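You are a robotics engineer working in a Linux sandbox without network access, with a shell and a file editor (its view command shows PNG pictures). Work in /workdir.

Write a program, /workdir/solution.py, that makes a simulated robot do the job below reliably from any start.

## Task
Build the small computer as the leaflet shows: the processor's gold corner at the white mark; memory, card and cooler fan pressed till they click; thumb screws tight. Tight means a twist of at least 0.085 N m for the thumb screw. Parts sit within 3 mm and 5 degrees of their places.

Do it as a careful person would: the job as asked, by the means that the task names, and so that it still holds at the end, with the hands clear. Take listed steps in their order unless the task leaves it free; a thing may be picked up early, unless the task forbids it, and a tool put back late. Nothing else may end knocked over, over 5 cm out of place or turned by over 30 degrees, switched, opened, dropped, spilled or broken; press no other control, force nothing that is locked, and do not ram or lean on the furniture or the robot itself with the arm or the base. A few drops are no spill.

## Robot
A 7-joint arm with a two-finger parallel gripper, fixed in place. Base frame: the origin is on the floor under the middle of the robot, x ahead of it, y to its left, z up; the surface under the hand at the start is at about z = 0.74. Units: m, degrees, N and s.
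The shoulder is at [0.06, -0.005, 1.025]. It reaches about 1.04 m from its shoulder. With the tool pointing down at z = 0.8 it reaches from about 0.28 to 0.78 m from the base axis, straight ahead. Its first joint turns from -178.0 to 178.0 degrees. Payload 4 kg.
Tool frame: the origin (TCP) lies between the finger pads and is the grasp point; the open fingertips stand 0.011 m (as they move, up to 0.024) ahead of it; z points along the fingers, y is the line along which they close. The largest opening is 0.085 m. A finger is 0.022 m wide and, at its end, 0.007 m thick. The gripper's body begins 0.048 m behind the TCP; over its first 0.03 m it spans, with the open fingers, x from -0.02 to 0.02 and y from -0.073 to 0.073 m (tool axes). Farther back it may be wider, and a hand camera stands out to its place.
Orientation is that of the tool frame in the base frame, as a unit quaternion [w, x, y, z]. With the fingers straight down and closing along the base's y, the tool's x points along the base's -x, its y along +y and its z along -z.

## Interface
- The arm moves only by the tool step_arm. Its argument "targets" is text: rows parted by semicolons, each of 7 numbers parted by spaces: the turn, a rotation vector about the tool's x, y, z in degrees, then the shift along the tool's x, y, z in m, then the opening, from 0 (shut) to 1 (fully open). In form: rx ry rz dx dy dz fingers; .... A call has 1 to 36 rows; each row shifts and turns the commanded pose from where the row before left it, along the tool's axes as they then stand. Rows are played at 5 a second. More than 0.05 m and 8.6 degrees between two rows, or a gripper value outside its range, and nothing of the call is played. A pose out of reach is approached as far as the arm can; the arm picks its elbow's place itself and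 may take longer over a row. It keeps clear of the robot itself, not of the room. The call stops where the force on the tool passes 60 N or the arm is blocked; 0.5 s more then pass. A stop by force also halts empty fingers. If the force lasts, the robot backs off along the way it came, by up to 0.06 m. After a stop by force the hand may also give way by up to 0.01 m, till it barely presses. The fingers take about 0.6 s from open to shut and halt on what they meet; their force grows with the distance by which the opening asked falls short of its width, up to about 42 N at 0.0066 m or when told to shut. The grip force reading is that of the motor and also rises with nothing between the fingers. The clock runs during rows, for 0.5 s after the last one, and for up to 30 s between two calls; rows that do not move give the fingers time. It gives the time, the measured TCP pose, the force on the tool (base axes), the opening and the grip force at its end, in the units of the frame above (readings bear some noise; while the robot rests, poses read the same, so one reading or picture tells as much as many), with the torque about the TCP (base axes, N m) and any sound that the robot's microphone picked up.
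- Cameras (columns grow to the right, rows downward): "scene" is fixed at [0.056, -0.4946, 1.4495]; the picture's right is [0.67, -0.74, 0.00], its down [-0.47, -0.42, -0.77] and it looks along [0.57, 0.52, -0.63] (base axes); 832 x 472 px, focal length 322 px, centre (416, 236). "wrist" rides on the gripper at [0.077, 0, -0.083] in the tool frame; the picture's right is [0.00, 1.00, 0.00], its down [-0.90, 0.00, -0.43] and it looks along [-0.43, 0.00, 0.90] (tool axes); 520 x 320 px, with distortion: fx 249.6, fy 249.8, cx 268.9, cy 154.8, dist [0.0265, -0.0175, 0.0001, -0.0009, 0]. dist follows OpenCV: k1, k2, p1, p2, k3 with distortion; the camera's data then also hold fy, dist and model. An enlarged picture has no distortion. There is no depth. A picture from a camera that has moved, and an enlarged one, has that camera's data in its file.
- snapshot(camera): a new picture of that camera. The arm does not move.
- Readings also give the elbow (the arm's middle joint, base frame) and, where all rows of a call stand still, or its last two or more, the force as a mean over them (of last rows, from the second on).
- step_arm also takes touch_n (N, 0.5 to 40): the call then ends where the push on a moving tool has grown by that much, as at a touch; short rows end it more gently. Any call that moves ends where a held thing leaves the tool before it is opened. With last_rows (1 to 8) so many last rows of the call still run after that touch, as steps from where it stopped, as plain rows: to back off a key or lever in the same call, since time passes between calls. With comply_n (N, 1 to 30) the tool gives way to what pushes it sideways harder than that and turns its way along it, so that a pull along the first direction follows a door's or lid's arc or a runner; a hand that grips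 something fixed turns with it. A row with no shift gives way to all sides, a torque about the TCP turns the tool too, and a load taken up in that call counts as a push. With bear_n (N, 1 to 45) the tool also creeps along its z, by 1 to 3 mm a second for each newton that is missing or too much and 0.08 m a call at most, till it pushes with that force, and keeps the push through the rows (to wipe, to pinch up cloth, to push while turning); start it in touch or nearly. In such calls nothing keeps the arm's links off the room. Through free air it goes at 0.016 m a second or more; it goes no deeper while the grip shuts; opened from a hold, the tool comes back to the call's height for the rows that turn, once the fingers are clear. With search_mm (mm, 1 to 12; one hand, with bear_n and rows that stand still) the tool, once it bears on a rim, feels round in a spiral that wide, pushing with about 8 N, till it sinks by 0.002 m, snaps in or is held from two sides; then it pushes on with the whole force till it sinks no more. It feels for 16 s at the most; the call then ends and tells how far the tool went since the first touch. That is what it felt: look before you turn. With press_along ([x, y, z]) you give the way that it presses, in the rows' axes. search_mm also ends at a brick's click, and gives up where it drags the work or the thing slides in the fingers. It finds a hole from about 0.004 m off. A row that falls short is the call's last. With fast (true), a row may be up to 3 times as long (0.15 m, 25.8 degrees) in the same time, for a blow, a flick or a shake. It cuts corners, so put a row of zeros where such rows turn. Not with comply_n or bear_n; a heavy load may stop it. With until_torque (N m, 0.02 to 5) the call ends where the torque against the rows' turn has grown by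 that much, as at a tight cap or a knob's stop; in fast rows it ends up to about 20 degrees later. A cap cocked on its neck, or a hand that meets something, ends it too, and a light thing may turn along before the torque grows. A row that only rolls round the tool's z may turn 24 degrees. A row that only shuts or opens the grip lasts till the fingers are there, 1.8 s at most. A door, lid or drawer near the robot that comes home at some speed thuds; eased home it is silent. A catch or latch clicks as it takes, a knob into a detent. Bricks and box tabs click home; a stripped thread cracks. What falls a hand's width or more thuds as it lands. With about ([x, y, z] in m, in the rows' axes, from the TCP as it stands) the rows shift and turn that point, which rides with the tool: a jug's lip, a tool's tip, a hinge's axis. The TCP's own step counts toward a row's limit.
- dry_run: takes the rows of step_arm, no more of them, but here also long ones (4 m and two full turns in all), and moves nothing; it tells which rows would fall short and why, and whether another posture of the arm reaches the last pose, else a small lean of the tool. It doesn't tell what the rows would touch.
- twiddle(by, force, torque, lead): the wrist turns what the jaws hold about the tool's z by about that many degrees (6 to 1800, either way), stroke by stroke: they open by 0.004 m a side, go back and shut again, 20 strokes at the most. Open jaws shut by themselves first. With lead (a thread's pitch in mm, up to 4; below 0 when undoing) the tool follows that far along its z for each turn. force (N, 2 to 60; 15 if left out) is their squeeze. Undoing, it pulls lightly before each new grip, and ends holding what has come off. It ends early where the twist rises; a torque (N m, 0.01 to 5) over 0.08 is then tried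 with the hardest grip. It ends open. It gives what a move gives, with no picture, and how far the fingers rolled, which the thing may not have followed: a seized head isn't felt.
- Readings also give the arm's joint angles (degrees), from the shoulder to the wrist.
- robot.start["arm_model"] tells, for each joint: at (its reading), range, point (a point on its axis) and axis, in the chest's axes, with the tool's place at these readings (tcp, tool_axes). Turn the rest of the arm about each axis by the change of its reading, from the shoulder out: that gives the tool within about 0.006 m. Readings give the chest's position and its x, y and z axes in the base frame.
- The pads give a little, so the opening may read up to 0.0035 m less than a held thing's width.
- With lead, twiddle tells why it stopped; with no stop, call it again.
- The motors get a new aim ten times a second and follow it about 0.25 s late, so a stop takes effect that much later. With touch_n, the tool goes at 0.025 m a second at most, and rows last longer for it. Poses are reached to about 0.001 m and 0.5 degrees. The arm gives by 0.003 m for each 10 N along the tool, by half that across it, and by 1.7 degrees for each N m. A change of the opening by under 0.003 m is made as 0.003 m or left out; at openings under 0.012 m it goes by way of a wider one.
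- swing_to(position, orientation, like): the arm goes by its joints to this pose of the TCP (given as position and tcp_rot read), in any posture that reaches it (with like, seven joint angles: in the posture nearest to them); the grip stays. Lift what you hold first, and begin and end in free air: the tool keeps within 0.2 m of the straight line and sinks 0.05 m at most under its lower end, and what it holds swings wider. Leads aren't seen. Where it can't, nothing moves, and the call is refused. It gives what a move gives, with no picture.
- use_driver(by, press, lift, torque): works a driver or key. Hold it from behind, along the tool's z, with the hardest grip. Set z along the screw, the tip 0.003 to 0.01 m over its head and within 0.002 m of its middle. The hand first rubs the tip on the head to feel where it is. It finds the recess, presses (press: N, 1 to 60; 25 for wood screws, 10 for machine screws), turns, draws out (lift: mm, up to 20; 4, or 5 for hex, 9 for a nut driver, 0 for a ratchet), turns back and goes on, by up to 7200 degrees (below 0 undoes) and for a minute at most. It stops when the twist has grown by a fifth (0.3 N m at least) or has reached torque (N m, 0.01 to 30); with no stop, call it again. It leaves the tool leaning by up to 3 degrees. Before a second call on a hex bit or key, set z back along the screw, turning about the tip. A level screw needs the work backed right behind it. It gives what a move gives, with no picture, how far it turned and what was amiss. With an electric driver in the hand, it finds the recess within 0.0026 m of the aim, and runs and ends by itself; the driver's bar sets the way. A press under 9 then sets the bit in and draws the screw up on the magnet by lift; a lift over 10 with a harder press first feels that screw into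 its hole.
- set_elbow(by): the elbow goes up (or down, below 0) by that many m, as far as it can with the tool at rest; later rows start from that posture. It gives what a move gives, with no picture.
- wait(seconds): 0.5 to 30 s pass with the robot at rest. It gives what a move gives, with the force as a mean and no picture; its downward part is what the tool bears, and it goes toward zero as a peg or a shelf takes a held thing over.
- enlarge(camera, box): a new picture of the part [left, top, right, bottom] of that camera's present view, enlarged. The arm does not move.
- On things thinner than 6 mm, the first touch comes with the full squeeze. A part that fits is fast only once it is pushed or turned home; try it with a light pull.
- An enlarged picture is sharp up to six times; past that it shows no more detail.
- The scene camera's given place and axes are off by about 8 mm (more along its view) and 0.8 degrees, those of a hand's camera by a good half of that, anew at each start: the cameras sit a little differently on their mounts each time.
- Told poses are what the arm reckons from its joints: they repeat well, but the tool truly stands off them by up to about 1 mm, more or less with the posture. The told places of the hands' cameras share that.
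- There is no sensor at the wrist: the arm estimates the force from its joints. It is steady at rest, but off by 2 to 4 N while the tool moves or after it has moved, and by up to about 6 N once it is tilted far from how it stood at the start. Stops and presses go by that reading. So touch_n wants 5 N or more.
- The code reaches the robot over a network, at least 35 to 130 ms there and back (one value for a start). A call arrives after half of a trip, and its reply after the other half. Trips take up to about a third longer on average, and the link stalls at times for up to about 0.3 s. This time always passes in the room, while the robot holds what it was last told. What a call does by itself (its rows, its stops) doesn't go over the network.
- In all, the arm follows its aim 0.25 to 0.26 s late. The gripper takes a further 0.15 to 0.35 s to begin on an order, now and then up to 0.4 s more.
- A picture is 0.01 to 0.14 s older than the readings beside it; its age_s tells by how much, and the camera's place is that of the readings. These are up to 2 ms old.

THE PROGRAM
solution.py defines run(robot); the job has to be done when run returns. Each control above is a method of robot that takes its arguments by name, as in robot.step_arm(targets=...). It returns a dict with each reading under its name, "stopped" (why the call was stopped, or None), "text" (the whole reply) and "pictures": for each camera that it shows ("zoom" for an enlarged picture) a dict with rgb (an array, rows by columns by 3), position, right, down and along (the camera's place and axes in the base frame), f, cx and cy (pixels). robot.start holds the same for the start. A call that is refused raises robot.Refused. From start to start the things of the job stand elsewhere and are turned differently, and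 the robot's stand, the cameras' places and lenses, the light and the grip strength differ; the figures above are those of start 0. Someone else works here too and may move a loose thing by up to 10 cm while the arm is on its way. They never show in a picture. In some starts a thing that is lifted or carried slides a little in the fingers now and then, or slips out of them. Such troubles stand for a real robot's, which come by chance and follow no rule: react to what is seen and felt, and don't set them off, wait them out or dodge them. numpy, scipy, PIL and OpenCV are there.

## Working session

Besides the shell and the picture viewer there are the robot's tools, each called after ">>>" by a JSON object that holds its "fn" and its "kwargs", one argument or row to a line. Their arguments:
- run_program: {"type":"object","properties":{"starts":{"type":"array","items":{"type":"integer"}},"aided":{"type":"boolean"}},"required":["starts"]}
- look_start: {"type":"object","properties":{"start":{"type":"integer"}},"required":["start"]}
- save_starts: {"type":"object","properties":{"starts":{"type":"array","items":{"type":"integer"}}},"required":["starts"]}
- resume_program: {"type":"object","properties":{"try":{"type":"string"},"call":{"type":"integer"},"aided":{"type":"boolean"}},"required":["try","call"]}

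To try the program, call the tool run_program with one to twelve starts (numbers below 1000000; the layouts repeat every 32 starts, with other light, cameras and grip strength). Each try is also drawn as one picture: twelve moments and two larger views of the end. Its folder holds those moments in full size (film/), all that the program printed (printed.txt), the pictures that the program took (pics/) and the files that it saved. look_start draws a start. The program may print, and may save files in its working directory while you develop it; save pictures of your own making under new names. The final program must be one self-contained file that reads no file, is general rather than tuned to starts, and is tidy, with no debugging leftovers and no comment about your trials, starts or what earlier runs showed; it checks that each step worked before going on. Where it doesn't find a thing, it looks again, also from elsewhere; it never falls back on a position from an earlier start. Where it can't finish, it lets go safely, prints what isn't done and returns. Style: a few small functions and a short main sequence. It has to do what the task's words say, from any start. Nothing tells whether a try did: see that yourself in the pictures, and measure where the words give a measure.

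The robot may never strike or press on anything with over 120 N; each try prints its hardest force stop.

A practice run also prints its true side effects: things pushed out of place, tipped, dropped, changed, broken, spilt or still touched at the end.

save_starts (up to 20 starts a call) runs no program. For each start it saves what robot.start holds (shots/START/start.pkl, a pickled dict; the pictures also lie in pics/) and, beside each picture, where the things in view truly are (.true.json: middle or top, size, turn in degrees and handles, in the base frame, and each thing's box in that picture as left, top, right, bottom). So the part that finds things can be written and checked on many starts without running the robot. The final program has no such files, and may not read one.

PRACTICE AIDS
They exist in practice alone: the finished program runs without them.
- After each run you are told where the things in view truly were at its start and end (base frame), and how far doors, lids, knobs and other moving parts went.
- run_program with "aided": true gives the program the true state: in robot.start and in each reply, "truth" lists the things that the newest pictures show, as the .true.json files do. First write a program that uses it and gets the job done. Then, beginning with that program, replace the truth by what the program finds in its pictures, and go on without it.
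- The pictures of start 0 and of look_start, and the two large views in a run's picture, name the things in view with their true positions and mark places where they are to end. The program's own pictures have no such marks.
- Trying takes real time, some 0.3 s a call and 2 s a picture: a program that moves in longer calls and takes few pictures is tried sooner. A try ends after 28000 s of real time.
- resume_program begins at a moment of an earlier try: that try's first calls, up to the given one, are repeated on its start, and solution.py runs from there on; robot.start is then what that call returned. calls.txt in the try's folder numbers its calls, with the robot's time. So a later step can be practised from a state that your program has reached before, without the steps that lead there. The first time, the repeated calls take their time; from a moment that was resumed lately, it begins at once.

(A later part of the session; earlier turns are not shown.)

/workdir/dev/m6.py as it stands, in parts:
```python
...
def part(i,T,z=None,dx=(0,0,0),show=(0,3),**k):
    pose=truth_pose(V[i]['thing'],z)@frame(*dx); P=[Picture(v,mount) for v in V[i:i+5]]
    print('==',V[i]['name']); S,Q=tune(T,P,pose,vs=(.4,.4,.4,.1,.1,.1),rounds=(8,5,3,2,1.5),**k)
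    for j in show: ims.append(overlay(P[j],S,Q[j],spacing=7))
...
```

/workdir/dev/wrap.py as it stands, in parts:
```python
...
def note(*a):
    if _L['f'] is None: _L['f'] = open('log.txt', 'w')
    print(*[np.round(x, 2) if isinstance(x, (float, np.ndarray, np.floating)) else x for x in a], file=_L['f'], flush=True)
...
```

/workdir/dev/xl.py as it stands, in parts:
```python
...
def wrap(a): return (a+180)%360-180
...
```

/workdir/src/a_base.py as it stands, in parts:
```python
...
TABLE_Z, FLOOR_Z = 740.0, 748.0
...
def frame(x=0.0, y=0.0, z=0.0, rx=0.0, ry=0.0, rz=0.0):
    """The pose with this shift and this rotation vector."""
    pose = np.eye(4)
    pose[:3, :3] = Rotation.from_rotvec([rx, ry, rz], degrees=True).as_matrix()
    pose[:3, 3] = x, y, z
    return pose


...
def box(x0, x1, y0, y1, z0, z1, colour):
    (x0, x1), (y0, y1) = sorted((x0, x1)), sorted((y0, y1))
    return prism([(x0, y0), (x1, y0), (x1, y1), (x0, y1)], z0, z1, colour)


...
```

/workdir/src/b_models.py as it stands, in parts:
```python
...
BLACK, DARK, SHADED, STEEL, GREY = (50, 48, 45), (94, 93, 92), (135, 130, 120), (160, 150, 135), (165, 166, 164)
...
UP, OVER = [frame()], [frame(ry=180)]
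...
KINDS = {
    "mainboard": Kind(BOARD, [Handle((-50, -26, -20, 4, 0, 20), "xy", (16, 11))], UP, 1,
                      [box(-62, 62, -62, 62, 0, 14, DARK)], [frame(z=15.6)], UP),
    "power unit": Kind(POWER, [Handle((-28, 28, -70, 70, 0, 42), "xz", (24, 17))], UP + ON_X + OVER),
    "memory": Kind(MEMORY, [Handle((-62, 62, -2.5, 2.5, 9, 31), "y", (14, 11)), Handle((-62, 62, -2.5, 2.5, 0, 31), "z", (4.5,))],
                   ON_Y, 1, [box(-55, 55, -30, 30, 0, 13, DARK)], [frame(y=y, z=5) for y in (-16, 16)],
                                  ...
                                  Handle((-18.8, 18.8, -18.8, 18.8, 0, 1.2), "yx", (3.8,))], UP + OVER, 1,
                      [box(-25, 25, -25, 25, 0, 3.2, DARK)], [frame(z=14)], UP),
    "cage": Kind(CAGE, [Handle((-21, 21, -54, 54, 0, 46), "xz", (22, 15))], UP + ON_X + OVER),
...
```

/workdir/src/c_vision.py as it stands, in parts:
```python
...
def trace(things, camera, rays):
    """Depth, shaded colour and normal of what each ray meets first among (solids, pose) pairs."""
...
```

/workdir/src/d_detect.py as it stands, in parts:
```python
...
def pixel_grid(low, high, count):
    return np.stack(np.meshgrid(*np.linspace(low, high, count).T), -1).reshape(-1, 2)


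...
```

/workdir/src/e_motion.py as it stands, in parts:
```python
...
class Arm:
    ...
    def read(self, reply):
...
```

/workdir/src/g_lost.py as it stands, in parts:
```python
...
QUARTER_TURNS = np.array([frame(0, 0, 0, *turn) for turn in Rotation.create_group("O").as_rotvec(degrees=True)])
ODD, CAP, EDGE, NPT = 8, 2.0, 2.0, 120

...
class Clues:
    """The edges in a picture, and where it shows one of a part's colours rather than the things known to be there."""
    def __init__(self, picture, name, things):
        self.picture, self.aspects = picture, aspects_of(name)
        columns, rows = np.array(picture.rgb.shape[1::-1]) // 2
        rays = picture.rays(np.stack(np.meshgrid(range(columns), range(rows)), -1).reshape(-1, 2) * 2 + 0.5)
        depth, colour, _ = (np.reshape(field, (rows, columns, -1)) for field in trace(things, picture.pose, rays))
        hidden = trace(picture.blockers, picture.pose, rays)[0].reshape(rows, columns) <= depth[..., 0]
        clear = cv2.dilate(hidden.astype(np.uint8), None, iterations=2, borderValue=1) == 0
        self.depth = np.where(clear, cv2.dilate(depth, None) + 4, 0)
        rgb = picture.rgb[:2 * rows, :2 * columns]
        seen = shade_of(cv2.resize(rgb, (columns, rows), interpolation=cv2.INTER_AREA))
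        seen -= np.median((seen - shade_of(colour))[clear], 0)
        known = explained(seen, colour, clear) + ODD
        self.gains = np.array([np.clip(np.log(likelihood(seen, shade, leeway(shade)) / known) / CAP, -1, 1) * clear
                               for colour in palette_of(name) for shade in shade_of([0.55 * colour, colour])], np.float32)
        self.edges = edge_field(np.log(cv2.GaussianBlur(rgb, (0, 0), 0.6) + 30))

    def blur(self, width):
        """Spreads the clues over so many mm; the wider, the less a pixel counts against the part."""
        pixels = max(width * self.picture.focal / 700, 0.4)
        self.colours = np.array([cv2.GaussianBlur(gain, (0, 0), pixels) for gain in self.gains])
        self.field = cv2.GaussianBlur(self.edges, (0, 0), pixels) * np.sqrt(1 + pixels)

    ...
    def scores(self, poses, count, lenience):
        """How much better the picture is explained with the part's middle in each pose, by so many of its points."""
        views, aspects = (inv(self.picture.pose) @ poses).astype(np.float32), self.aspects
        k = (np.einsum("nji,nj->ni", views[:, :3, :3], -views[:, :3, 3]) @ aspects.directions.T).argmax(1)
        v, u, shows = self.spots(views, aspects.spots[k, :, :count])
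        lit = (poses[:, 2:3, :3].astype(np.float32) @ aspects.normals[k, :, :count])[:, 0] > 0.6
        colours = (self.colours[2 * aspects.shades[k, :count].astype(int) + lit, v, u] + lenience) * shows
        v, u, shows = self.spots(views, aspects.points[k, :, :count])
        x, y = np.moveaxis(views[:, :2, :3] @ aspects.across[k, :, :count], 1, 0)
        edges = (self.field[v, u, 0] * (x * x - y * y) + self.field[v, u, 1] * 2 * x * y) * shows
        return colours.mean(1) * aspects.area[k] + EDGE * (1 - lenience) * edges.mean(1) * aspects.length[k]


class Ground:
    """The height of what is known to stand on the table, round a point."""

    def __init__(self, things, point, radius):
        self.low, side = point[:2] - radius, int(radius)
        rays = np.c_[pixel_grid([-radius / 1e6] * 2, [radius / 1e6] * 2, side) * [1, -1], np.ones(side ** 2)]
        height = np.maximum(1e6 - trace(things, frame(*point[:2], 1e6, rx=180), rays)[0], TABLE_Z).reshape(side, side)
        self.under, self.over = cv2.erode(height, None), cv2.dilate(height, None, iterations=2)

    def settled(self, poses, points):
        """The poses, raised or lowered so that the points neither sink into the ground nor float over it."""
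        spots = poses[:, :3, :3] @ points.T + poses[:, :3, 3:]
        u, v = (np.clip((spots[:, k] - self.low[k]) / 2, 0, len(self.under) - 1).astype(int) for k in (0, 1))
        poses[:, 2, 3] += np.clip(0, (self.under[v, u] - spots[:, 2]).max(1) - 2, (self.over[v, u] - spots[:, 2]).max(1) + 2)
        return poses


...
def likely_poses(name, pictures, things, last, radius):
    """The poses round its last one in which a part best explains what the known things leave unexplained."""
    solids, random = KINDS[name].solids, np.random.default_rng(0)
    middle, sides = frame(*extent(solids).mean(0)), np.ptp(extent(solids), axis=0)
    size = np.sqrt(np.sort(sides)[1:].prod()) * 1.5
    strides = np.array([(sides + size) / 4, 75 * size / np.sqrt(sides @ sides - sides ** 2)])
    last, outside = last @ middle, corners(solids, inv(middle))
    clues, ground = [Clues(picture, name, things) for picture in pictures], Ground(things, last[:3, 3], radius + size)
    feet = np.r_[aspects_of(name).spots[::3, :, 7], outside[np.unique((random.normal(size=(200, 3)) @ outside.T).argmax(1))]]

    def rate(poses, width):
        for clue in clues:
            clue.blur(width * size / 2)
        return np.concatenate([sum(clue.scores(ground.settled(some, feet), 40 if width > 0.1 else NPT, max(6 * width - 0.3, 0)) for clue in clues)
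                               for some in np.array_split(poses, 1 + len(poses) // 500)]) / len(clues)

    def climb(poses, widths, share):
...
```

```bash
cd /workdir && cat src/i_steps.py dev/wrap.py dev/e7.py dev/pl.py dev/elib.py
```

```text
# ---------------------------------------------------------------- picking and placing

NUDGES = ((0, 0), (0, 0), (0.9, 0), (-0.9, 0), (0, 0.9), (0, -0.9))
SCREW_TORQUE = 0.1


def headroom(tool, solids, pose):
    """How far the tool has to rise for its fingers to be over a part."""
    return extent(solids, pose)[1, 2] - extent(pads(0), tool)[0, 2]


def approach(bench, lot, seat, plan):
    """Hovers over a part and measures it from there."""
    arm, solids, pose = bench.arm, lot.kind.solids, lot.pose @ seat
    tool = pose @ plan.hold
    arm.opening = plan.opening + 20
    bench.travel(raised(tool, max(45, headroom(tool, solids, pose) + 20, TABLE_Z + 105 - tool[2, 3])), rest=4)
    picture = arm.look(corners(solids, pose), 12)
    picture.blockers += bench.things(but=lot)
    turns = lot.kind.symmetry < 12 or lot.loose
    pose, match = fit([picture], solids, pose, [3, 3, 0.3, 0, 0, 2 * turns], [(lot.solids(but=seat), lot.pose)])
    if match < 0.35:
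        raise Trouble("it is not where it was")
    return pose


def take(bench, lot, seat, plan):
    """Closes the fingers on a part. For a shallow hold they feel for the depth and squeeze gently."""
    arm, shallow = bench.arm, plan.depth < 5
    tool = approach(bench, lot, seat, plan) @ plan.hold
    arm.opening = plan.width + 3.6 if shallow else plan.opening
    arm.move(raised(tool, arm.tool[2, 3] - tool[2, 3] - 10))
    arm.go(raised(tool, 4), pace=5.0, touch_n=8)
    if arm.stopped:
        raise Trouble("the fingers met something")
    arm.align(raised(tool, 4 * shallow))
    if shallow:
        arm.shift([0, 0, -8], 0.8, touch_n=5)
    note("felt", offsets(inv(tool) @ arm.tool))  #D
    hold = plan.hold if shallow else plan.hold @ frame(*offsets(inv(tool) @ arm.tool) * [1, 0, 1, 0, 1, 0])
    arm.grip(plan.width - 2.2 if shallow else 0)
    if abs(arm.width - plan.width + 0.5) > 2.5 or arm.width < 0.3:
        raise Trouble("the fingers did not close on it")
    lot.give_up(seat)
    bench.load, bench.held = lot.kind.solids, inv(hold)
    arm.shift([0, 0, 25], 4.0)


def closeups(arm, solids, pose, margin):
    """A picture of a part as a whole, and one of each of its ends."""
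    whole = arm.look(corners(solids, pose), margin)
    points = moved(pose, outline(whole, solids, pose).points)
    if not len(points):
        return [whole]
    rows = whole.pixels(moved(inv(whole.pose), points))[:, 1]
    ends = np.sort(rows)[[len(rows) // 12, -1 - len(rows) // 12]]
    return [whole, *(arm.look(points[abs(rows - end) <= 0.25 * np.ptp(ends)], margin) for end in ends)]


def measure_held(bench, gripped):
    """Corrects the pose of the part in the hand; only a clear gain counts as a slide or a turn between the pads."""
    arm, solids, around = bench.arm, bench.load, bench.things()[:-1]
    pictures = closeups(arm, solids, arm.tool @ gripped, 45)
    pose, pivot = arm.tool @ gripped, frame(*moved(arm.tool, [0, 0, fingertip(arm.width) - 6]), rz=yaw_of(arm.tool @ frame(rz=90)) + 90)
    best, match = fit(pictures, solids, pose, [1.2, 0.6, 0, 0.3, 0, 0.3], around, pivot)
    for spread, gain in (([1.2, 0.6, 5, 0.3, 0, 0.3], 0.1), ([3, 0.6, 5, 0.3, 5, 0.3], 0.17)):
        other, better = fit(pictures, solids, raised(pose, -3), spread, around, pivot)
        if better > match + gain and np.abs(offsets(inv(best) @ other)).max() > 1.5:
            best, match = other, better
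    note("held", offsets(inv(pivot) @ best @ inv(pose) @ pivot), match)  #D
    if match < 0.2:
        raise Trouble("it does not sit in the hand as it should")
    bench.held = inv(arm.tool) @ best


def measure_host(bench, step, part):
    """Corrects the pose of the step's host by a picture, in which the part is passed over; gives the height that it shows."""
    lot = step.host if isinstance(step.host, Lot) else None
    if lot and not lot.stand:
        return 0.0
    solids, pose = (lot.solids(), lot.pose) if lot else (bench.assembly(), bench.case)
    picture = bench.arm.look(corners([box(-90, 90, -90, 90, 0, 1, GREY)], frame(*bench.goal(step)[:3, 3], rz=yaw_of(pose))))
    picture.blockers += [(KINDS[step.name].solids, part)] + (bench.things(but=lot) if lot else [])
    seen, match = fit([picture], solids, raised(pose, 0.5), [3, 3, 0.5, 0, 0, 1.5] if lot else [2, 2, 1, 0, 0, 0.4])
    if match < 0.35 or len(outline(picture, solids, seen).points) < (40 if lot else 150):
        return 0.0
    level = raised(seen, pose[2, 3] - seen[2, 3])
    if lot:
        lot.pose = level
    else:
        bench.case = level
    for index, (name, solids, place) in enumerate(bench.built):
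        if name == step.host == "cage":
            cage, match = fit([picture], solids, seen @ place, [1, 1, 0, 0, 0, 0.5])
            bench.built[index] = name, solids, inv(seen) @ cage if match > 0.5 else place
    return seen[2, 3] - pose[2, 3]


def lower(bench, step):
    """Lowers the held part by feel; tells whether it went into its place."""
    arm, goal = bench.arm, bench.goal(step)
    arm.clicked, unloaded = False, arm.force

    def height():
        return (arm.tool @ bench.held - goal)[2, 3]

    arm.shift([0, 0, -height() - 2.5], 1.2, rest=2, touch_n=7)
    note("depth", offsets(inv(goal) @ arm.tool @ bench.held))  #D
    if height() > step.seated + step.snug:
        arm.play([STILL] * 4, bear_n=10, search_mm=3, press_along=(-arm.tool[2, :3]).tolist())
        note("searched", offsets(inv(goal) @ arm.tool @ bench.held), arm.stopped)  #D
    if step.fastening == "click" and height() < step.seated + step.snug:
        arm.press(30, unloaded, bench.held[:3, 3], goal[:3, 3])
        note("then", offsets(inv(goal) @ arm.tool @ bench.held))  #D
    return height() < step.seated


def insert(bench, step, gripped):
    """Carries the held part to its place and puts it in, with a new look before each attempt."""
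    arm = bench.arm
    bench.travel(raised(bench.goal(step) @ inv(bench.held), step.entry + 20), rest=4)
    for nudge in NUDGES:
        measure_held(bench, gripped)
        measure_host(bench, step, arm.tool @ bench.held)
        arm.align(frame(*moved(frame(rz=yaw_of(bench.case)), [*nudge, step.entry + 3])) @ bench.goal(step) @ inv(bench.held))
        if lower(bench, step):
            return
        arm.shift([0, 0, step.entry + 20 - (arm.tool @ bench.held - bench.goal(step))[2, 3]], 5.0, rest=4)
    raise Trouble("it does not go into its place")


def release(bench, spare=4.0):
    """Opens the fingers a little and rises clear of the part, which counts as lost till it is noted somewhere."""
    arm, solids = bench.arm, bench.load
    bench.lost, bench.load = arm.tool @ bench.held, []
    arm.grip(max(arm.width + spare + 0.5, 13))
    arm.shift([0, 0, max(headroom(arm.tool, solids, bench.lost) + 6, 25)], 5.0)


def put_down(bench, step, gripped):
    """Sets the held part down, to look at it and take it again from there."""
    insert(bench, step, gripped)
    release(bench, 6.0)


def tighten(bench, slide):
    """Turns a thumb screw till the twist is reached; the hand first goes after one that has slid down in it."""
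    arm = bench.arm
    if slide > 1.5:
        arm.call("twiddle", by=270, force=15, torque=SCREW_TORQUE, lead=1.0)
        arm.shift([0, 0, -slide], 3.0)
    for _ in range(6):
        arm.call("twiddle", by=1800, force=15, torque=SCREW_TORQUE, lead=1.0)
        if arm.stopped:
            break
    return "torque asked" in str(arm.stopped)


def press_from_above(bench, step):
    """Presses on the top of a part with the shut fingertips till it clicks."""
    arm, pose = bench.arm, bench.goal(step)
    spot = moved(pose, [0, 0, extent(KINDS[step.name].solids)[1, 2]])
    heading = min((heading_of(arm.tool) + turn for turn in (90, -90)), key=lambda h: abs(wrapped(h - bearing(spot))))
    top = hand_pose(spot, heading) @ frame(z=-fingertip(0))
    arm.opening = 0
    arm.move(raised(top, 30))
    for _ in range(2):
        arm.align(raised(top, 8))
        unloaded = arm.force
        arm.shift([0, 0, -12], 1.2, rest=2, touch_n=6)
        note("top", offsets(inv(top) @ arm.tool))  #D
        arm.press(54, unloaded, [0, 0, fingertip(0)], spot)
        note("top", offsets(inv(top) @ arm.tool), arm.clicked)  #D
        arm.shift([0, 0, 25], 5.0)
        if arm.clicked:
            return
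    raise Trouble("it does not click")


def check(bench, step):
    """Looks whether a part sits in its place, and notes it as built."""
    arm, solids = bench.arm, KINDS[step.name].solids
    arm.opening = FULL_OPENING
    arm.move(raised(arm.tool, 45), rest=4)
    height = measure_host(bench, step, bench.goal(step))
    goal, case = raised(bench.goal(step), height), raised(bench.case, height)
    pictures, around = closeups(arm, solids, goal, 30), [(bench.assembly(), case)]
    pose, match = fit(pictures, solids, goal, [1.5, 1.5, 0, 0, 0, 1], around)
    askew, better = fit(pictures, solids, raised(goal, 3), [4, 4, 6, 4, 4, 3], around)
    note("result", offsets(inv(goal) @ pose), match, "askew", offsets(inv(goal) @ askew), better)  #D
    if not step.fastening and (match < 0.25 or better > match + 0.3 and norm((askew - goal)[:3, 3]) > 3):
        raise Trouble("it does not sit in its place")
    bench.built.append((step.name, solids, inv(case) @ pose))
    bench.lost = None


def build_in(bench, step, gripped):
    """Puts the held part in its place, fastens it and checks it."""
    arm = bench.arm
    insert(bench, step, gripped)
    tight = step.fastening != "screw" or tighten(bench, (bench.held - gripped)[2, 3])
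    release(bench, 0.0 if step.fastening == "screw" else 4.0)
    if not tight:
        raise Trouble("it does not get tight")
    if step.fastening == "click" and not arm.clicked:
        press_from_above(bench, step)
    check(bench, step)


def let_go(bench):
    """Leaves the hand empty and clear of things; a part in it is lowered till it rests on something."""
    arm = bench.arm
    if bench.load:
        arm.shift([0, 0, TABLE_Z - extent(bench.load, arm.tool @ bench.held)[0, 2]], 5.0, touch_n=8)
        release(bench)
    else:
        arm.grip(max(arm.width + 5, 13))
    arm.shift([0, 0, 40], 8.0)


def move_part(bench, step, moves):
    """Moves the step's part once: into its place, or where it can be held better. Tells whether it is in its place."""
    lot = locate(bench, step.name)
    seat = min(lot.seats, key=lambda seat: (seat[2, 2] > 0.9, norm((lot.pose @ seat)[:3, 3] - SHOULDER)))
    try:
        plan = plan_move(bench, step, lot, seat, moves)
        take(bench, lot, seat, plan)
    except Trouble:
        if not bench.load:
            if lot.loose or lot.missed:
                bench.lost = lot.give_up(seat)
            lot.missed = not lot.missed
        raise
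    gripped = bench.held
    if isinstance(plan.step.host, Lot):
        put_down(bench, plan.step, gripped)
        return False
    try:
        build_in(bench, plan.step, gripped)
    except Trouble as trouble:
        if bench.load and not isinstance(trouble, Slipped):
            put_down(bench, rest_step(lot, seat), gripped)
        raise
    return True


def install(bench, step):
    """Works on a step till it is done, starting afresh after each trouble."""
    troubles = []
    for attempt in range(14):
        try:
            if move_part(bench, step, attempt - len(troubles)):
                return
        except Trouble as trouble:
            note("TROUBLE", repr(trouble), "call", _L["n"])  #D
            troubles.append(trouble)
            if bench.load and isinstance(trouble, Slipped):
                bench.lost, bench.load = bench.arm.tool @ bench.held, []
            let_go(bench)
            if len(troubles) > 6:
                raise
    raise Trouble("no hold leads to its place")


def prepare(robot):
    arm = Arm(robot)
    bench = Bench(arm, calibrate_camera(arm, find_case(arm)))
    survey(bench)
    return bench


def run(robot):
    done = 0
    try:
        bench = prepare(robot)
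        for step in STEPS:
            install(bench, step)
            done += 1
        bench.arm.shift([0, 0, 80], 20.0)
    except Trouble as trouble:
        if done < len(STEPS):
            print("Stopped at the %s: %s." % (STEPS[done].name, trouble))
            print("Not done:", ", ".join(step.name for step in STEPS[done:]))


# ======== DEV ONLY ========
import os, sys, time, pickle, traceback, inspect as _insp, json
np.set_printoptions(suppress=True, linewidth=220, precision=2)
cv2.setNumThreads(1)
_L = {'f': None, 'n': 0, 'pic': 0, 'truth': {}, 't': 0}
def note(*a):
    if _L['f'] is None: _L['f'] = open('log.txt', 'w')
    print(*[np.round(x, 2) if isinstance(x, (float, np.ndarray, np.floating)) else x for x in a], file=_L['f'], flush=True)
_fit = fit
def fit(pictures, solids, pose, spread, around=(), pivot=None):
    t = time.process_time(); q, m = _fit(pictures, solids, pose, spread, around, pivot); who = _insp.stack(0)[1].function
    if who.startswith('<'): who = _insp.stack(0)[2].function
    _L['pic'] += 1
    if who != 'best_pose': note('   fit#%d' % _L['pic'], who, 'd', offsets(inv(pose) @ q), 'm', m, 'cpu %.1f' % (time.process_time() - t))
    if who not in ('survey', 'confirm', 'sight_pads', 'best_pose'):
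        ims, pks = [], []; tup = lambda S: [tuple(s) for s in S]
        for p in pictures:
            l = outline(p, solids, q, around, 6); im = p.rgb[..., ::-1].astype(np.uint8).copy()
            if len(l.points):
                uv = p.pixels(moved(inv(p.pose) @ q, l.points)); g, w = edge_gaps(l, uv, 1.2)
                for u, k in zip(uv, w): cv2.circle(im, (int(u[0] * 16), int(u[1] * 16)), 13, (0, 255, 0) if k > .4 else (255, 0, 255), -1, cv2.LINE_AA, 4)
            ims.append(cv2.resize(im, (520, 320))); pk = dict(p.__dict__); pk['rgb'] = p.rgb.astype(np.uint8); pk['blockers'] = [(tup(S), w) for S, w in p.blockers]; pks.append(pk)
        os.makedirs('fits', exist_ok=True); cv2.imwrite('fits/%03d.jpg' % _L['pic'], np.hstack(ims))
        pickle.dump((pks, tup(solids), pose, spread, [(tup(S), w) for S, w in around], q, m), open('fits/%03d.pkl' % _L['pic'], 'wb'))
    return q, m
_ce = colour_errors
def colour_errors(*a):
    e = _ce(*a); note('   colour_errors', e); return e
_pg = plan_move
def plan_move(bench, step, lot, seat, moves):
    t = time.process_time(); p = _pg(bench, step, lot, seat, moves); h = p.step.host
    note('   plan', h if isinstance(h, str) else ('STAND' if h.stand else 'TABLE', p.step.place[2, :3].round(1)), 'hold', p.hold[:3, 3], p.hold[:3, 2], 'lean %.0f %.0f' % (lean_of(lot.pose @ seat @ p.hold), lean_of(bench.goal(p.step) @ p.hold)), np.array(p[2:]), 'cpu %.1f' % (time.process_time() - t)); return p
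NAMES={'mainboard':'small mainboard','power unit':'slim power unit','memory':'blue memory module','thumb screw':'thumb screw','cooler fan':'cooler fan','processor':'new processor','cage':'twin drive cage','drive':'small hard drive','card':'network card','heatsink':'small heatsink','case fan':'white case fan'}
def _pk(p):
    d = dict(p.__dict__); d['rgb'] = p.rgb.astype(np.uint8); d['blockers'] = [([tuple(s) for s in S], w) for S, w in p.blockers]; return d
def _true(name, near):
    for n in sorted(_L['truth'], reverse=True)[:6]:
        c = [t for t in _L['truth'][n] if t['name'] == NAMES[name]]
        if c: return sorted(c, key=lambda t: (t['tilt'] < 5 and any(norm(1000 * np.array(t['centre']) - q) < 6 for q in _L.get('known', ())), norm(1000 * np.array(t['centre'][:2]) - near[:2])))[0]
def _draw(p, solids, q, around=()):
    l = outline(p, solids, q, around, 5); im = p.rgb[..., ::-1].astype(np.uint8).copy()
    if len(l.points):
        uv = p.pixels(moved(inv(p.pose) @ q, l.points)); g, w = edge_gaps(l, uv, 1.2)
        for u, k in zip(uv, w): cv2.circle(im, (int(u[0] * 16), int(u[1] * 16)), 13, (0, 255, 0) if k > .4 else (255, 0, 255), -1, cv2.LINE_AA, 4)
    return cv2.resize(im, (520, 320))
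def _dump(bench, name, wide, close, pose, match):
    S = KINDS[name].solids; c = moved(pose, extent(S).mean(0)); _L['dump'] = _L.get('dump', 0) + 1; t = _true(name, c)
    note('   FOUND', _L['dump'], name, moved(inv(bench.case), c).round(0), 'up', pose[2, :3].round(2), 'm', match, t and ('true off', (1000 * np.array(t['centre']) - c).round(1), 'tilt', t['tilt'], round(np.degrees(np.arccos(pose[2, 2]))), 'yaw', t['yaw'], round(yaw_of(pose))))
    cv2.imwrite('found%02d.jpg' % _L['dump'], np.hstack([_draw(p, S, pose, bench.things()[:-1]) for p in close[:2]]))
    pickle.dump(dict(name=name, lost=bench.lost, wide=[_pk(p) for p in wide], near=[_pk(p) for p in close], truth=t, case=bench.case, pose=pose, things=[([tuple(s) for s in S], w) for S, w in bench.things()]), open('lost%02d.pkl' % _L['dump'], 'wb'))
_fl = find_lost
def find_lost(bench, name):
    _save(bench, _L['k'] - 1, 'find%02d.pkl' % (_L.get('dump', 0) + 1)); note('   SEARCH', _L.get('dump', 0) + 1, 'after call', _L['n']); return _fl(bench, name)
class Spy:
    def __init__(s, robot): s.robot = robot; s.start = robot.start; s.Refused = robot.Refused
    def __getattr__(s, name):
        def call(**k):
            who = [f.function for f in _insp.stack(0)[2:8]]
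            r = getattr(s.robot, name)(**k); _L['n'] += 1
            for t in r.get('truth') or []: _L['truth'].setdefault(_L['n'], []).append({a: b for a, b in t.items() if 'box' not in a})
            if 'position' in r:
                _L['t'] = r.get('time', _L['t']); extra = {a: b for a, b in k.items() if a not in ('targets', 'position', 'orientation', 'like', 'press_along')}
                odd = [l for l in r['text'].split('\n') if not l.split(':')[0] in ('time', 'position', 'tcp_rot', 'wrist_force', 'moment', 'gripper_width', 'grasp_force', 'joint angles', 'elbow', 'chest position', 'chest axes')]
                note('  c%d' % _L['n'], '%.0fs' % _L['t'], name if name != 'step_arm' else '<'.join(w for w in who[1:4]), len(k.get('targets', '').split(';')), extra or '', 1000 * np.array(r['position']), 'F', r['wrist_force'], 'M', r['moment'], 'w %.1f' % (1000 * r['gripper_width']), 'g', r['grasp_force'], 'j3,7', r['joint angles'][2::4], ('STOP ' + str(r['stopped'])) if r['stopped'] else '', ' | '.join(odd)[:600])
            return r
        return call
def _save(bench, k, file=None):
    a = bench.arm
    pickle.dump(dict(k=k, n=_L['n'], camera=a.camera, mount=a.mount, lens=a.lens, opening=a.opening,
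                     bench={key: v for key, v in bench.__dict__.items() if key not in ('arm', 'built', 'lots', 'load')}, lots=[(l.name, l.pose, l.seats, not l.loose) for l in bench.lots], built=[(n, p) for n, _, p in bench.built]), open(file or 'state%02d.pkl' % k, 'wb'))
_prepare, _install = prepare, install
def prepare(robot):
    if CFG.get('resume'):
        st = pickle.load(open(CFG['resume'], 'rb')); a = Arm.__new__(Arm); a.robot, a.clicked = robot, False
        a.read(robot.wait(seconds=0.5)); a.camera, a.mount, a.lens, a.opening = st['camera'], st['mount'], st['lens'], st['opening']
        bench = Bench(a, None); bench.lots = []
        for n, p, seats, kit in st['lots']: l = Lot(n, p, None if kit or 'lost' not in st['bench'] else seats); l.seats = seats; bench.lots.append(l)
        bench.__dict__.update(st['bench']); bench.case[2, 3] = FLOOR_Z; bench.built = [(n, CASE if n == 'case' else KINDS[n].solids, p) for n, p in st['built']]
        _L['n'] += st['n']; del STEPS[:st['k']]; _L['k'] = st['k']
    else:
        bench = _prepare(robot); _L['k'] = 0
        note('mount', offsets(bench.arm.mount), 'case', offsets(bench.case), 'leaflet', offsets(inv(bench.case) @ bench.leaflet))
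        for l in bench.lots: note('  lot', l.name, None if l.pose is None else offsets(l.pose)[[0, 1, 5]])
    if 'count' in CFG: del STEPS[CFG['count']:]
    return bench
def install(bench, step):
    if _L['k'] in CFG.get('skip', ()): _L['k'] += 1; return
    _L['name'] = step.name; _save(bench, _L['k']); note('== step', _L['k'], step.name, 'after call', _L['n'], 'cpu %.0f' % time.process_time()); _L['k'] += 1
    r = _install(bench, step); _save(bench, _L['k']); return r
_run = run
def run(robot):
    t = time.time(); note('keys', list(robot.start))
    try: _run(Spy(robot))
    except Exception as e:
        note(traceback.format_exc()); print('EXC', repr(e), 'step', _L.get('k'))
    note('END real %.0f cpu %.0f' % (time.time() - t, time.process_time())); pickle.dump(_L['truth'], open('truth.pkl', 'wb'))
# practice drops: pick each part, let it go on the way, take the search pictures, leave it lying
_inst7 = install
_rng = None
def drop_on_way(bench, goal):
    arm = bench.arm; poses = arm.path(bench.route(goal)); n = len(poses)
    k = int(_rng.integers(0, n - 1)) if _rng.random() < 0.8 else 0
    rows = [offsets(inv(a) @ b) for a, b in zip(poses, poses[1:])]
    tilt = np.r_[0, 0, 0, 0, _rng.normal() * 4, 0]
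    if k: arm.play(rows[:k - 1] + [rows[k - 1] + tilt * (abs(tilt[4]) + norm(rows[k - 1][3:]) < 8)])
    arm.opening = min(arm.width + 14, FULL_OPENING); arm.play(rows[k:k + 4] + [STILL] * 2)
    note('   dropped at row', k, 'of', n)
def install(bench, step):
    global _rng
    arm = bench.arm
    if _rng is None: _rng = np.random.default_rng(int(arm.lens['f'] * 1000) + CFG.get('seed', 0)); _L['real'] = _rng.choice(CFG['real'])
    if _L['k'] == 0 and CFG.get('views'):
        lot = locate(bench, 'mainboard'); B = lot.pose @ lot.seats[0]; yaw = wrapped(bearing(B[:3, 3]) - yaw_of(B))
        views(bench, B, [([-68, 13, 8], 12, [(90, 25), (0, 0), (180, 0)]), ([-68, 59, 8], 12, [(90, 25), (0, 0), (180, 0)])])
        bench.travel(view_pose(B[:3, 3]))
    if _L['k'] < _L['real']:
        if step.name == 'thumb screw': _L['k'] += 1; return
        try: return _inst7(bench, step)
        except (Trouble, SystemError): _L['real'] = 0; bench.lost = None; bench.built.append((step.name, [], inv(bench.case) @ bench.goal(step))); return
    _L['name'] = step.name; note('== step', _L['k'], step.name, 'after call', _L['n']); _L['k'] += 1
    try:
        lot = locate(bench, step.name); seat = min(lot.seats, key=lambda seat: norm((lot.pose @ seat)[:3, 3] - SHOULDER))
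        plan = plan_move(bench, step, lot, seat, 5); take(bench, lot, seat, plan)
        drop_on_way(bench, raised(bench.goal(plan.step) @ plan.hold, 60))
    except Slipped: pass
    except Trouble as t: note('TROUBLE', repr(t))
    if bench.load:
        bench.lost, bench.load = arm.tool @ bench.held, []
        try: let_go(bench); find_lost(bench, step.name)
        except (SystemError, Trouble): pass
    bench.lost = None; bench.built.append((step.name, [], inv(bench.case) @ bench.goal(step)))
exec(open('/workdir/dev/ev.py').read().split('def one')[0])
def bench_for(i):
    d=pickle.load(open(FILES[i],'rb')); run=FILES[i].split('/')[-2]; n=d['name']; b=state(run,1); num=int(FILES[i][-6:-4])
    ks=[k for k,s in enumerate(STEPS) if s.name==n]; k=min(ks,key=lambda k:abs(k-num)) if '026' in run else ks[-1]
    for s in STEPS[1:k]:
        lot=next(l for l in b.lots if l.name==s.name and l.seats); lot.give_up(min(lot.seats,key=lambda seat:norm((lot.pose@seat)[:3,3]-SHOULDER)))
        b.built.append((s.name,KINDS[s.name].solids,inv(b.case)@b.goal(s)))
    return b,STEPS[k]
def chain(b,step,P,verbose=True):
    out=[]
    for moves in range(6):
        g=frame(*P[:2,3],TABLE_Z); lot=Lot(step.name,g,[inv(g)@P]); b.lots.insert(0,lot)
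        try: p=plan_move(b,step,lot,lot.seats[0],moves)
        except Trouble: return out+['FAIL']
        b.lots.pop(0); Q=b.goal(p.step); h=p.step.host
        out.append('%s w%.0f d%.0f %.0f>%.0f%s'%('GOAL' if isinstance(h,str) else 'stand' if h.stand else 'table',p.width,p.depth,lean_of(P@p.hold),lean_of(Q@p.hold),'' if isinstance(h,str) else ' '+'-+'[int(Q[2,abs(Q[2,:3]).argmax()]>0)]+'xyz'[abs(Q[2,:3]).argmax()]))
        if isinstance(h,str): return out
        P=Q
    return out+['LOOP']
def one(i):
    b,step=bench_for(i); P=at_rest(step.name,GT(i)); S=KINDS[step.name].solids; t=time.time()
    pen=distance(moved(P,edge_points(S,3)),[s for t_ in b.things()[:-1] for s in placed(*t_)])
    if pen<-2: return '%d %s overlap'%(i,step.name[:6])
    return '%d %s t%.0f: '%(i,step.name[:6],np.degrees(np.arccos(np.clip(P[2,2],-1,1))))+' | '.join(chain(b,step,P))+' %.0fs'%(time.time()-t)
if __name__=='__main__':
    with mp.Pool(2) as pool:
        for r in pool.imap(one,[int(a) for a in sys.argv[1:]] or sorted(IDS,key=lambda i:pickle.load(open(f'/workdir/tmp/lf/gt{i}.pkl','rb'))[0])): print(r,flush=True)

def shot(arm, target, size, name):
    p = arm.look(corners([box(-size, size, -size, size, 0, 1, GREY)], frame(*target)), 0)
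    cv2.imwrite(name + '.png', p.rgb[..., ::-1].astype(np.uint8)); pk = dict(p.__dict__); pk['rgb'] = p.rgb.astype(np.uint8); pk['blockers'] = []
    pickle.dump(pk, open(name + '.pkl', 'wb'))
def aim(arm, target, heading, pitch, dist, up=12):
    t = hand_pose([0, 0, 0], heading, pitch); c = t @ arm.camera @ arm.mount
    return frame(*(np.array(target) - moved(c, [0, -dist * np.tan(np.radians(up)), dist]))) @ t

def views(bench, B, specs, k=0):
    arm = bench.arm; yaw = yaw_of(B); arm.opening = FULL_OPENING
    for tgt, size, vs in specs:
        for h, p in vs:
            T = moved(B, tgt); d = 150
            while True:
                tool = aim(arm, T, yaw + h, p, d)
                if clearance((85,), tool, [s for t in bench.things() for s in placed(*t)]) > 15: break
                d += 10
            note('view', k, tgt, h, p, d)
            try: bench.travel(tool, rest=4)
            except Trouble: note('miss')
            shot(arm, T, size, 'v%02d' % k); k += 1
```

```bash
cd /workdir && python - <<'E'
import re
def sub(f,a,b,n=1):
    s=open(f).read(); assert a in s,(f,a); open(f,'w').write(s.replace(a,b) if n==0 else s.replace(a,b,n))
sub('src/b_models.py','[box(-25, 25, -25, 25, 0, 3.2, DARK)], [frame(z=14)], UP)','[box(-25, 25, -25, 25, 0, 3.2, DARK), box(-12, 12, -12, 12, 0, 14, DARK)], [frame(z=14)], UP)')
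g='src/g_lost.py'
sub(g,'ODD, CAP, EDGE, NPT = 8, 2.0, 2.0, 120','SAMPLES, UNKNOWN_SHADE = 120, 8.0')
sub(g,'NPT','SAMPLES',0)
sub(g,'+ ODD','+ UNKNOWN_SHADE')
sub(g,'/ known) / CAP','/ known) / 2')
sub(g,'+ EDGE * (1','+ 2 * (1')
sub(g,'"""Spreads the clues over so many mm; the wider, the less a pixel counts against the part."""','"""Spreads the clues over so many mm."""')
sub(g,'''    """The height of what is known to stand on the table, round a point."""

    def __init__(self, things, point, radius):
        self.low, side = point[:2] - radius, int(radius)
        rays = np.c_[pixel_grid([-radius / 1e6] * 2, [radius / 1e6] * 2, side) * [1, -1], np.ones(side ** 2)]
        height = np.maximum(1e6 - trace(things, frame(*point[:2], 1e6, rx=180), rays)[0], TABLE_Z).reshape(side, side)
        self.under, self.over = cv2.erode(height, None), cv2.dilate(height, None, iterations=2)
''','''    """The height of what a part may rest on, round a point. Into its own stand the part may also sink."""

    def __init__(self, things, stand, point, radius):
        self.low, side = point[:2] - radius, int(radius)
        rays = np.c_[pixel_grid([-radius / 1e6] * 2, [radius / 1e6] * 2, side) * [1, -1], np.ones(side ** 2)]
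        firm = [([solid for solid in solids if all(solid is not other for other in stand)], pose) for solids, pose in things]
        under, over = (np.maximum(1e6 - trace(some, frame(*point[:2], 1e6, rx=180), rays)[0], TABLE_Z).reshape(side, side)
                       for some in (firm, things))
        self.under, self.over = cv2.erode(under, None), cv2.dilate(over, None, iterations=2)
''')
sub(g,'''    clues, ground = [Clues(picture, name, things) for picture in pictures], Ground(things, last[:3, 3], radius + size)
''','''    clues = [Clues(picture, name, things) for picture in pictures]
    ground = Ground(things, KINDS[name].stand, last[:3, 3], radius + size)
''')
sub('dev/wrap.py',"def note(*a):","_dbg = []\ndef note(*a):")
E
cat dev/ev.py dev/ev2.py dev/lf.py dev/gm.py dev/ld.py | cut -c1-260; nproc; free -g | head -2; df -h /workdir | tail -1; du -sh runs tmp shots
```

```text
exec(open('/workdir/dev/gm.py').read())
def apart(n,A,B,loose=False):
    S=KINDS[n].solids; pts=aspects_of(n).spots[:,:,3]+extent(S).mean(0); T=turns_of(n); m=extent(S).mean(0)
    if n=='case fan': T=[frame(*m)@frame(ry=a)@frame(*-m) for a in (0,90,180,270)]
    if n=='thumb screw': T=[frame(rz=a) for a in range(0,360,5)]
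    if n=='processor' and A[2,2]<0: T=[frame(rz=a) for a in (0,90,180,270)]
    if loose: T=[frame(*m)@np.block([[a,np.zeros((3,1))],[np.zeros((1,3)),1]])@frame(*-m) for a in Rotation.create_group('O').as_matrix()]+T
    return min(norm(moved(A@t,pts)-moved(B,pts),axis=1).mean() for t in T)
IDS=[i for i in range(len(FILES)) if os.path.exists(f'/workdir/tmp/lf/gt{i}.pkl')]
def one(i):
    d=drop(FILES[i]); n=d['name']; S=KINDS[n].solids; G=GT(i); t=time.time()
    poses,sc=likely_poses(n,d['wide'],d['known']+known_before(i),d['lost'],170)
    e=[apart(n,G,p) for p in poses]; k=int(np.argmin(e))
    return i,n,e[0],apart(n,G,poses[0],True),sc[0],k,e[k],sc[k],time.time()-t
if __name__=='__main__':
    with mp.Pool(2) as pool: R=pool.map(one,[int(a) for a in sys.argv[1:]] or IDS,1)
    for r in R:
        if r[2]>3: print('%d %s err %.1f (box %.1f) sc %.2f | nearest #%d err %.1f sc %.2f'%(r[0],r[1][:6],*r[2:8]))
    print('ok<3',sum(r[2]<3 for r in R),'ok<6',sum(r[2]<6 for r in R),'of',len(R),'t %.1f'%np.mean([r[-1] for r in R]),'min sc',sorted(round(r[4],2) for r in R if r[2]<6)[:8])
exec(open('/workdir/dev/ev.py').read().split('def one')[0])
_dbg=[]
def one(i):
    d=drop(FILES[i]); n=d['name']; S=KINDS[n].solids; G=GT(i); t=time.time(); K=d['known']+known_before(i); f=f'/workdir/tmp/lf/c{i}.pkl'
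    if os.environ.get('CACHE') and os.path.exists(f): poses,sc=pickle.load(open(f,'rb'))
    else: poses,sc=likely_poses(n,d['wide'],K,d['lost'],170); pickle.dump((poses,sc),open(f,'wb'))
    C=poses; P,m=best_pose(n,d['near'],K,C,d['lost']); mi,ma,Q=_dbg[-1]
    cv2.imwrite(f'/workdir/tmp/lf/r{i}.png',draw(d['near'][1],S,P,K)); pickle.dump(P,open(f'/workdir/tmp/lf/r{i}.pkl','wb'))
    return i,n,apart(n,G,P),m,sc,np.array([apart(n,G,q) for q in Q]).round(0),mi.round(0),ma,time.time()-t
if __name__=='__main__':
    with mp.Pool(2) as pool: R=pool.map(one,[int(a) for a in sys.argv[1:]] or IDS,1)
    for r in R:
        if r[2]>1.5 or os.environ.get('ALL'): print('%d %s err %.1f m %.2f sc %.2f | e'%(r[0],r[1][:6],*r[2:5]),r[5],'miss',r[6],'m',r[7])
    print('ok<1.5',sum(r[2]<1.5 for r in R),'ok<3',sum(r[2]<3 for r in R),'of',len(R),'t %.1f'%np.mean([r[-1] for r in R]),'min sc',np.sort([r[4] for r in R if r[2]<3])[:8],'min m',np.sort([r[3] for r in R if r[2]<3])[:8])
# run the finder on saved drops, sequentially per run (earlier found parts become known things)
exec(open('/workdir/dev/ld.py').read())
import os,multiprocessing as mp
cv2.setNumThreads(1)
def draw(p,solids,pose,around=()):
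    l=outline(p,solids,pose,around,4); im=p.rgb[...,::-1].astype(np.uint8).copy()
    if len(l.points):
        uv=p.pixels(moved(inv(p.pose)@pose,l.points)); g,w=edge_gaps(l,uv,1.2)
        for u,k in zip(uv,w): cv2.circle(im,(int(u[0]*16),int(u[1]*16)),14,(0,255,0) if k>.4 else (255,0,255),-1,cv2.LINE_AA,4)
    return im
def known_before(i):
    run=os.path.dirname(FILES[i]); out=[]
    if '025' in run: return out
    for j in range(i):
        if os.path.dirname(FILES[j])==run and os.path.exists(f'/workdir/tmp/lf/gt{j}.pkl'):
            n,p=pickle.load(open(f'/workdir/tmp/lf/gt{j}.pkl','rb')); out.append((KINDS[n].solids,p))
    return out
def err(d,pose):
    t=d['truth']; c=moved(pose,extent(KINDS[d['name']].solids).mean(0))
    return norm(c-1000*np.array(t['centre'])), np.degrees(np.arccos(np.clip(pose[2,2],-1,1)))-t['tilt']
exec(open('/workdir/dev/lf.py').read()); exec(open('/workdir/tmp/mm.py').read().replace('def fit(','def fit_(').replace('[fit(i','[fit_(i'))
def gm(ids,k=1):
    ims=[];lab=[]
    for i in ids:
        d=drop(FILES[i]); sk=skin_of(d['name']); c=Clues(d['wide'][k],sk,d['known']+known_before(i))
        g=np.max(c.gains,0)/2; im=np.dstack([np.clip(-g,0,1),np.clip(g,0,1),np.clip(g,0,1)])*255
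        ims+=[d['wide'][k].rgb[...,::-1].astype(np.uint8),im.astype(np.uint8)]; lab+=['%d %s'%(i,d['name']),'']
    M(ims,w=480,h=296,c=4,labels=lab)
def GT(i): return pickle.load(open(f'/workdir/tmp/lf/gt{i}.pkl','rb'))[1]
def ortho(p,P,plane,x0,x1,y0,y1,s=7,step=10):
    xs=np.arange(x0,x1,1/s); ys=np.arange(y1,y0,-1/s); g=np.stack(np.meshgrid(xs,ys),-1); pts=np.dstack([g,np.zeros(g.shape[:2])]).reshape(-1,3)
    uv=p.pixels(moved(inv(p.pose)@P@plane,pts)).reshape(g.shape); im=cv2.remap(p.rgb,uv[...,0].astype(np.float32),uv[...,1].astype(np.float32),cv2.INTER_CUBIC)
    im=np.clip(im*(230/np.percentile(im,99.5)),0,255)[...,::-1].astype(np.uint8).copy()
    for x in range(int(np.ceil(x0/step))*step,int(x1)+1,step):
        u=int((x-x0)*s); im[::6,min(u,im.shape[1]-1)]=(0,0,255); cv2.putText(im,str(x),(u-8,im.shape[0]-3),0,0.4,(255,0,0),1)
    for y in range(int(np.ceil(y0/step))*step,int(y1)+1,step):
        v=int((y1-y)*s); im[min(v,im.shape[0]-1),::6]=(0,0,255); cv2.putText(im,str(y),(0,v+4),0,0.4,(255,0,0),1)
    return im
def best_view(d,P,plane):
    Q=P@plane; return max(d['near'],key=lambda p:abs(Q[:3,2]@(p.pose[:3,3]-Q[:3,3]))/norm(p.pose[:3,3]-Q[:3,3])**2)
exec(open('/workdir/dev/st.py').read())
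def pic(d):
    p=Picture.__new__(Picture); p.__dict__.update(d); p.rgb=d['rgb'].astype(np.float32); p.blockers=[([Solid(*s) for s in S],w) for S,w in d['blockers']]; return p
def drop(f):
    d=pickle.load(open(f,'rb')); d['wide']=[pic(p) for p in d['wide']]; d['near']=[pic(p) for p in d['near']]; d['things']=[([Solid(*s) for s in S],w) for S,w in d['things']]; d['file']=f; d['known']=d['things'][:-1]+[(TABLE_TOP,d['case'])]
    for p in d['wide']+d['near']: p.blockers.append(d['things'][-1])
    return d
FILES=sorted(glob.glob('/workdir/runs/025_start*/lost*.pkl'))+sorted(glob.glob('/workdir/runs/026_start*/lost*.pkl'))
OLD={(40,95,50):GREEN,(80,165,110):MINT,(115,145,145):TEAL,(50,80,180):BLUE,(205,60,50):RED,(185,90,80):PINK,(255,210,50):YELLOW,(235,185,90):GOLD,(205,155,55):BRASS,(50,45,42):BLACK,(90,86,88):DARK,(165,165,168):GREY,(180,168,155):STEEL,(235,220,195):CREAM,(2
_drop=drop
def drop(f):
    d=_drop(f)
    def new(s):
        c=tuple(s.colour.astype(int)); size=np.ptp(s.starts,axis=0).max()
        if c==(205,155,55) and size>30: return s._replace(colour=np.array(BRONZE,float))
        if c==(50,80,180) and abs(size-124.2)<1 : return s._replace(colour=np.array(AZURE,float))
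        return s._replace(colour=np.array(OLD.get(c,c),float))
    if '025' in f or '026' in f: d['known']=[([new(s) for s in S],w) for S,w in d['known']]
    return d
2
               total        used        free      shared  buff/cache   available
Mem:               3           0           3           0           0           3
/dev/vda        252G  6.3G   75G   8% /
4.6G	runs
96M	tmp
49M	shots
```

```bash
cd /workdir && cat dev/st.py | cut -c1-250; export OMP_NUM_THREADS=1; time ALL=1 timeout 500 python dev/ev2.py 67 77 12 53 81 2>&1 | cut -c1-200 | tail
```

```text
# load a saved state offline
import pickle,glob,time,sys,re
for f in sorted(glob.glob('/workdir/src/[a-z]_*.py')): exec(open(f).read())
np.set_printoptions(suppress=True,linewidth=200,precision=2)
def note(*a): pass
def state(run,k):
    st=pickle.load(open(f'/workdir/runs/{run}/state{k:02d}.pkl','rb')); b=Bench(None,None); b.lots=[]
    for n,p,seats,kit in st['lots']: l=Lot(n,p,None if kit or 'lost' not in st['bench'] else seats); l.seats=seats; b.lots.append(l)
    b.__dict__.update(st['bench']); b.case[2,3]=FLOOR_Z; b.built=[(n,CASE if n=='case' else KINDS[n].solids,p) for n,p in st['built']]; return b
67 memory err 89.4 m 0.70 sc 1.01 | e [ 2. 89. 13. 17. 92. 91. 28. 93. 93. 91.] miss [  36.    0. 1026.  292.  283. 1054.  768.  856. 1127. 1183.] m [0.59 0.7  0.4  0.56 0.33 0.46 0.52 0.52 0.44 0.35]
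77 proces err 2.6 m 0.35 sc 1.53 | e [ 3.  3. 24. 33. 26. 33. 23. 23. 25. 23.] miss [  0.   7. 110. 104. 164.  85. 172. 122. 142. 166.] m [0.35 0.32 0.23 0.22 0.24 0.31 0.18 0.21 0.25 0.23]
12 memory err 0.0 m 0.78 sc 1.09 | e [89. 19.  0. 15. 92. 92. 91. 17. 19.] miss [ 15. 341.   0. 634. 337. 857. 741. 587. 668.] m [0.71 0.39 0.78 0.45 0.41 0.51 0.59 0.43 0.36]
53 memory err 0.1 m 0.78 sc 1.09 | e [ 0. 89. 92. 18.] miss [  0. 128. 463. 556.] m [0.78 0.77 0.37 0.36]
81 memory err 0.8 m 0.62 sc 0.98 | e [ 1. 89. 19. 92. 12. 91. 92.] miss [   0.   28.  298.  386.  846.  810. 1121.] m [0.62 0.62 0.32 0.46 0.36 0.44 0.44]
ok<1.5 3 ok<3 4 of 5 t 21.2 min sc [0.98 1.09 1.09 1.53] min m [0.35 0.62 0.78 0.78]
real	1m2.327s
user	1m43.827s
sys	0m1.867s
```

```bash
cd /workdir && export OMP_NUM_THREADS=1; time timeout 560 python dev/pl.py 2>&1 | cut -c1-170 | tail -90
```

```text
5 cage t0: GOAL w42 d22 0>0 0s
15 cage overlap
29 cage t0: GOAL w42 d22 0>0 0s
42 cage overlap
56 cage t5: GOAL w42 d22 5>0 0s
70 cage overlap
84 cage t0: GOAL w42 d22 0>0 0s
4 card t18: GOAL w2 d15 18>0 1s
11 card t94: FAIL 1s
25 card t48: GOAL w2 d15 47>7 0s
38 card t87: FAIL 0s
52 card t90: FAIL 0s
66 card t107: FAIL 0s
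80 card t69: table w20 d11 7>15 +x | table w20 d11 0>0 +x | table w20 d11 0>0 +x | table w20 d11 0>0 +x | table w20 d11 0>0 +x | table w20 d11 0>0 +x | LOOP 3s
17 case f t90: table w60 d13 0>0 -y | table w60 d13 37>53 +z | GOAL w15 d20 0>0 1s
30 case f t104: table w60 d13 14>0 -y | table w60 d13 45>45 +z | GOAL w15 d20 0>0 2s
44 case f t90: table w60 d13 45>45 +z | GOAL w15 d20 0>0 1s
58 case f t90: table w60 d13 0>0 +y | GOAL w60 d13 60>30 1s
72 case f t90: table w60 d13 45>45 +z | GOAL w15 d20 0>0 0s
86 case f t90: table w60 d13 0>0 +y | table w60 d13 30>60 +z | GOAL w15 d20 0>0 1s
3 cooler overlap
10 cooler t0: GOAL w50 d11 0>0 0s
24 cooler t55: GOAL w50 d11 33>23 0s
37 cooler t143: FAIL 15s
51 cooler t172: table w50 d11 52>45 +x | GOAL w50 d11 37>53 1s
65 cooler overlap
79 cooler t58: GOAL w50 d11 20>38 2s
2 drive t90: stand w70 d8 45>45 -y | stand w9 d18 0>0 -y | table w9 d18 45>45 +z | GOAL w9 d7 0>0 3s
18 drive t0: GOAL w9 d18 0>0 0s
31 drive overlap
32 drive t0: GOAL w9 d18 0>0 0s
45 drive t0: GOAL w9 d18 0>0 0s
46 drive overlap
59 drive t0: GOAL w9 d18 0>0 0s
73 drive t0: GOAL w9 d18 0>0 0s
74 drive overlap
87 drive t60: FAIL 18s
88 drive overlap
9 heatsi t0: GOAL w54 d16 0>0 0s
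23 heatsi t0: GOAL w54 d16 0>0 0s
36 heatsi t25: GOAL w54 d16 17>7 7s
50 heatsi t0: GOAL w54 d16 0>0 0s
64 heatsi t17: GOAL w54 d16 17>0 0s
78 heatsi t0: GOAL w54 d16 0>0 0s
0 memory t90: FAIL 5s
12 memory t12: GOAL w5 d14 12>0 0s
26 memory t64: FAIL 0s
39 memory t39: GOAL w5 d14 44>30 6s
53 memory t20: GOAL w5 d11 13>15 8s
67 memory t5: GOAL w5 d11 5>0 1s
68 memory overlap
81 memory t5: GOAL w5 d11 3>7 3s
82 memory t113: FAIL 0s
14 power  overlap
28 power  overlap
41 power  overlap
55 power  overlap
69 power  overlap
83 power  overlap
1 proces t146: FAIL 0s
8 proces t0: FAIL 3s
22 proces overlap
35 proces t0: FAIL 3s
49 proces overlap
63 proces t0: FAIL 2s
77 proces overlap
6 thumb  t180: FAIL 0s
7 thumb  t89: FAIL 14s
16 thumb  t91: table w30 d11 1>7 -x | stand w14 d12 45>45 +z | GOAL w14 d9 0>0 9s
20 thumb  overlap
21 thumb  t90: FAIL 11s
33 thumb  t36: GOAL w14 d9 36>0 1s
34 thumb  t180: FAIL 1s
43 thumb  t180: FAIL 0s
47 thumb  t0: GOAL w14 d9 0>0 0s
48 thumb  t89: stand w14 d9 45>45 +z | GOAL w14 d9 0>0 1s
57 thumb  t90: FAIL 21s
61 thumb  t0: GOAL w14 d9 0>0 0s
62 thumb  t89: FAIL 12s
75 thumb  t180: FAIL 0s
76 thumb  t91: table w30 d11 11>15 -x | stand w14 d12 52>37 +z | GOAL w14 d9 0>0 16s
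real	1m36.313s
user	2m59.718s
sys	0m0.292s
```

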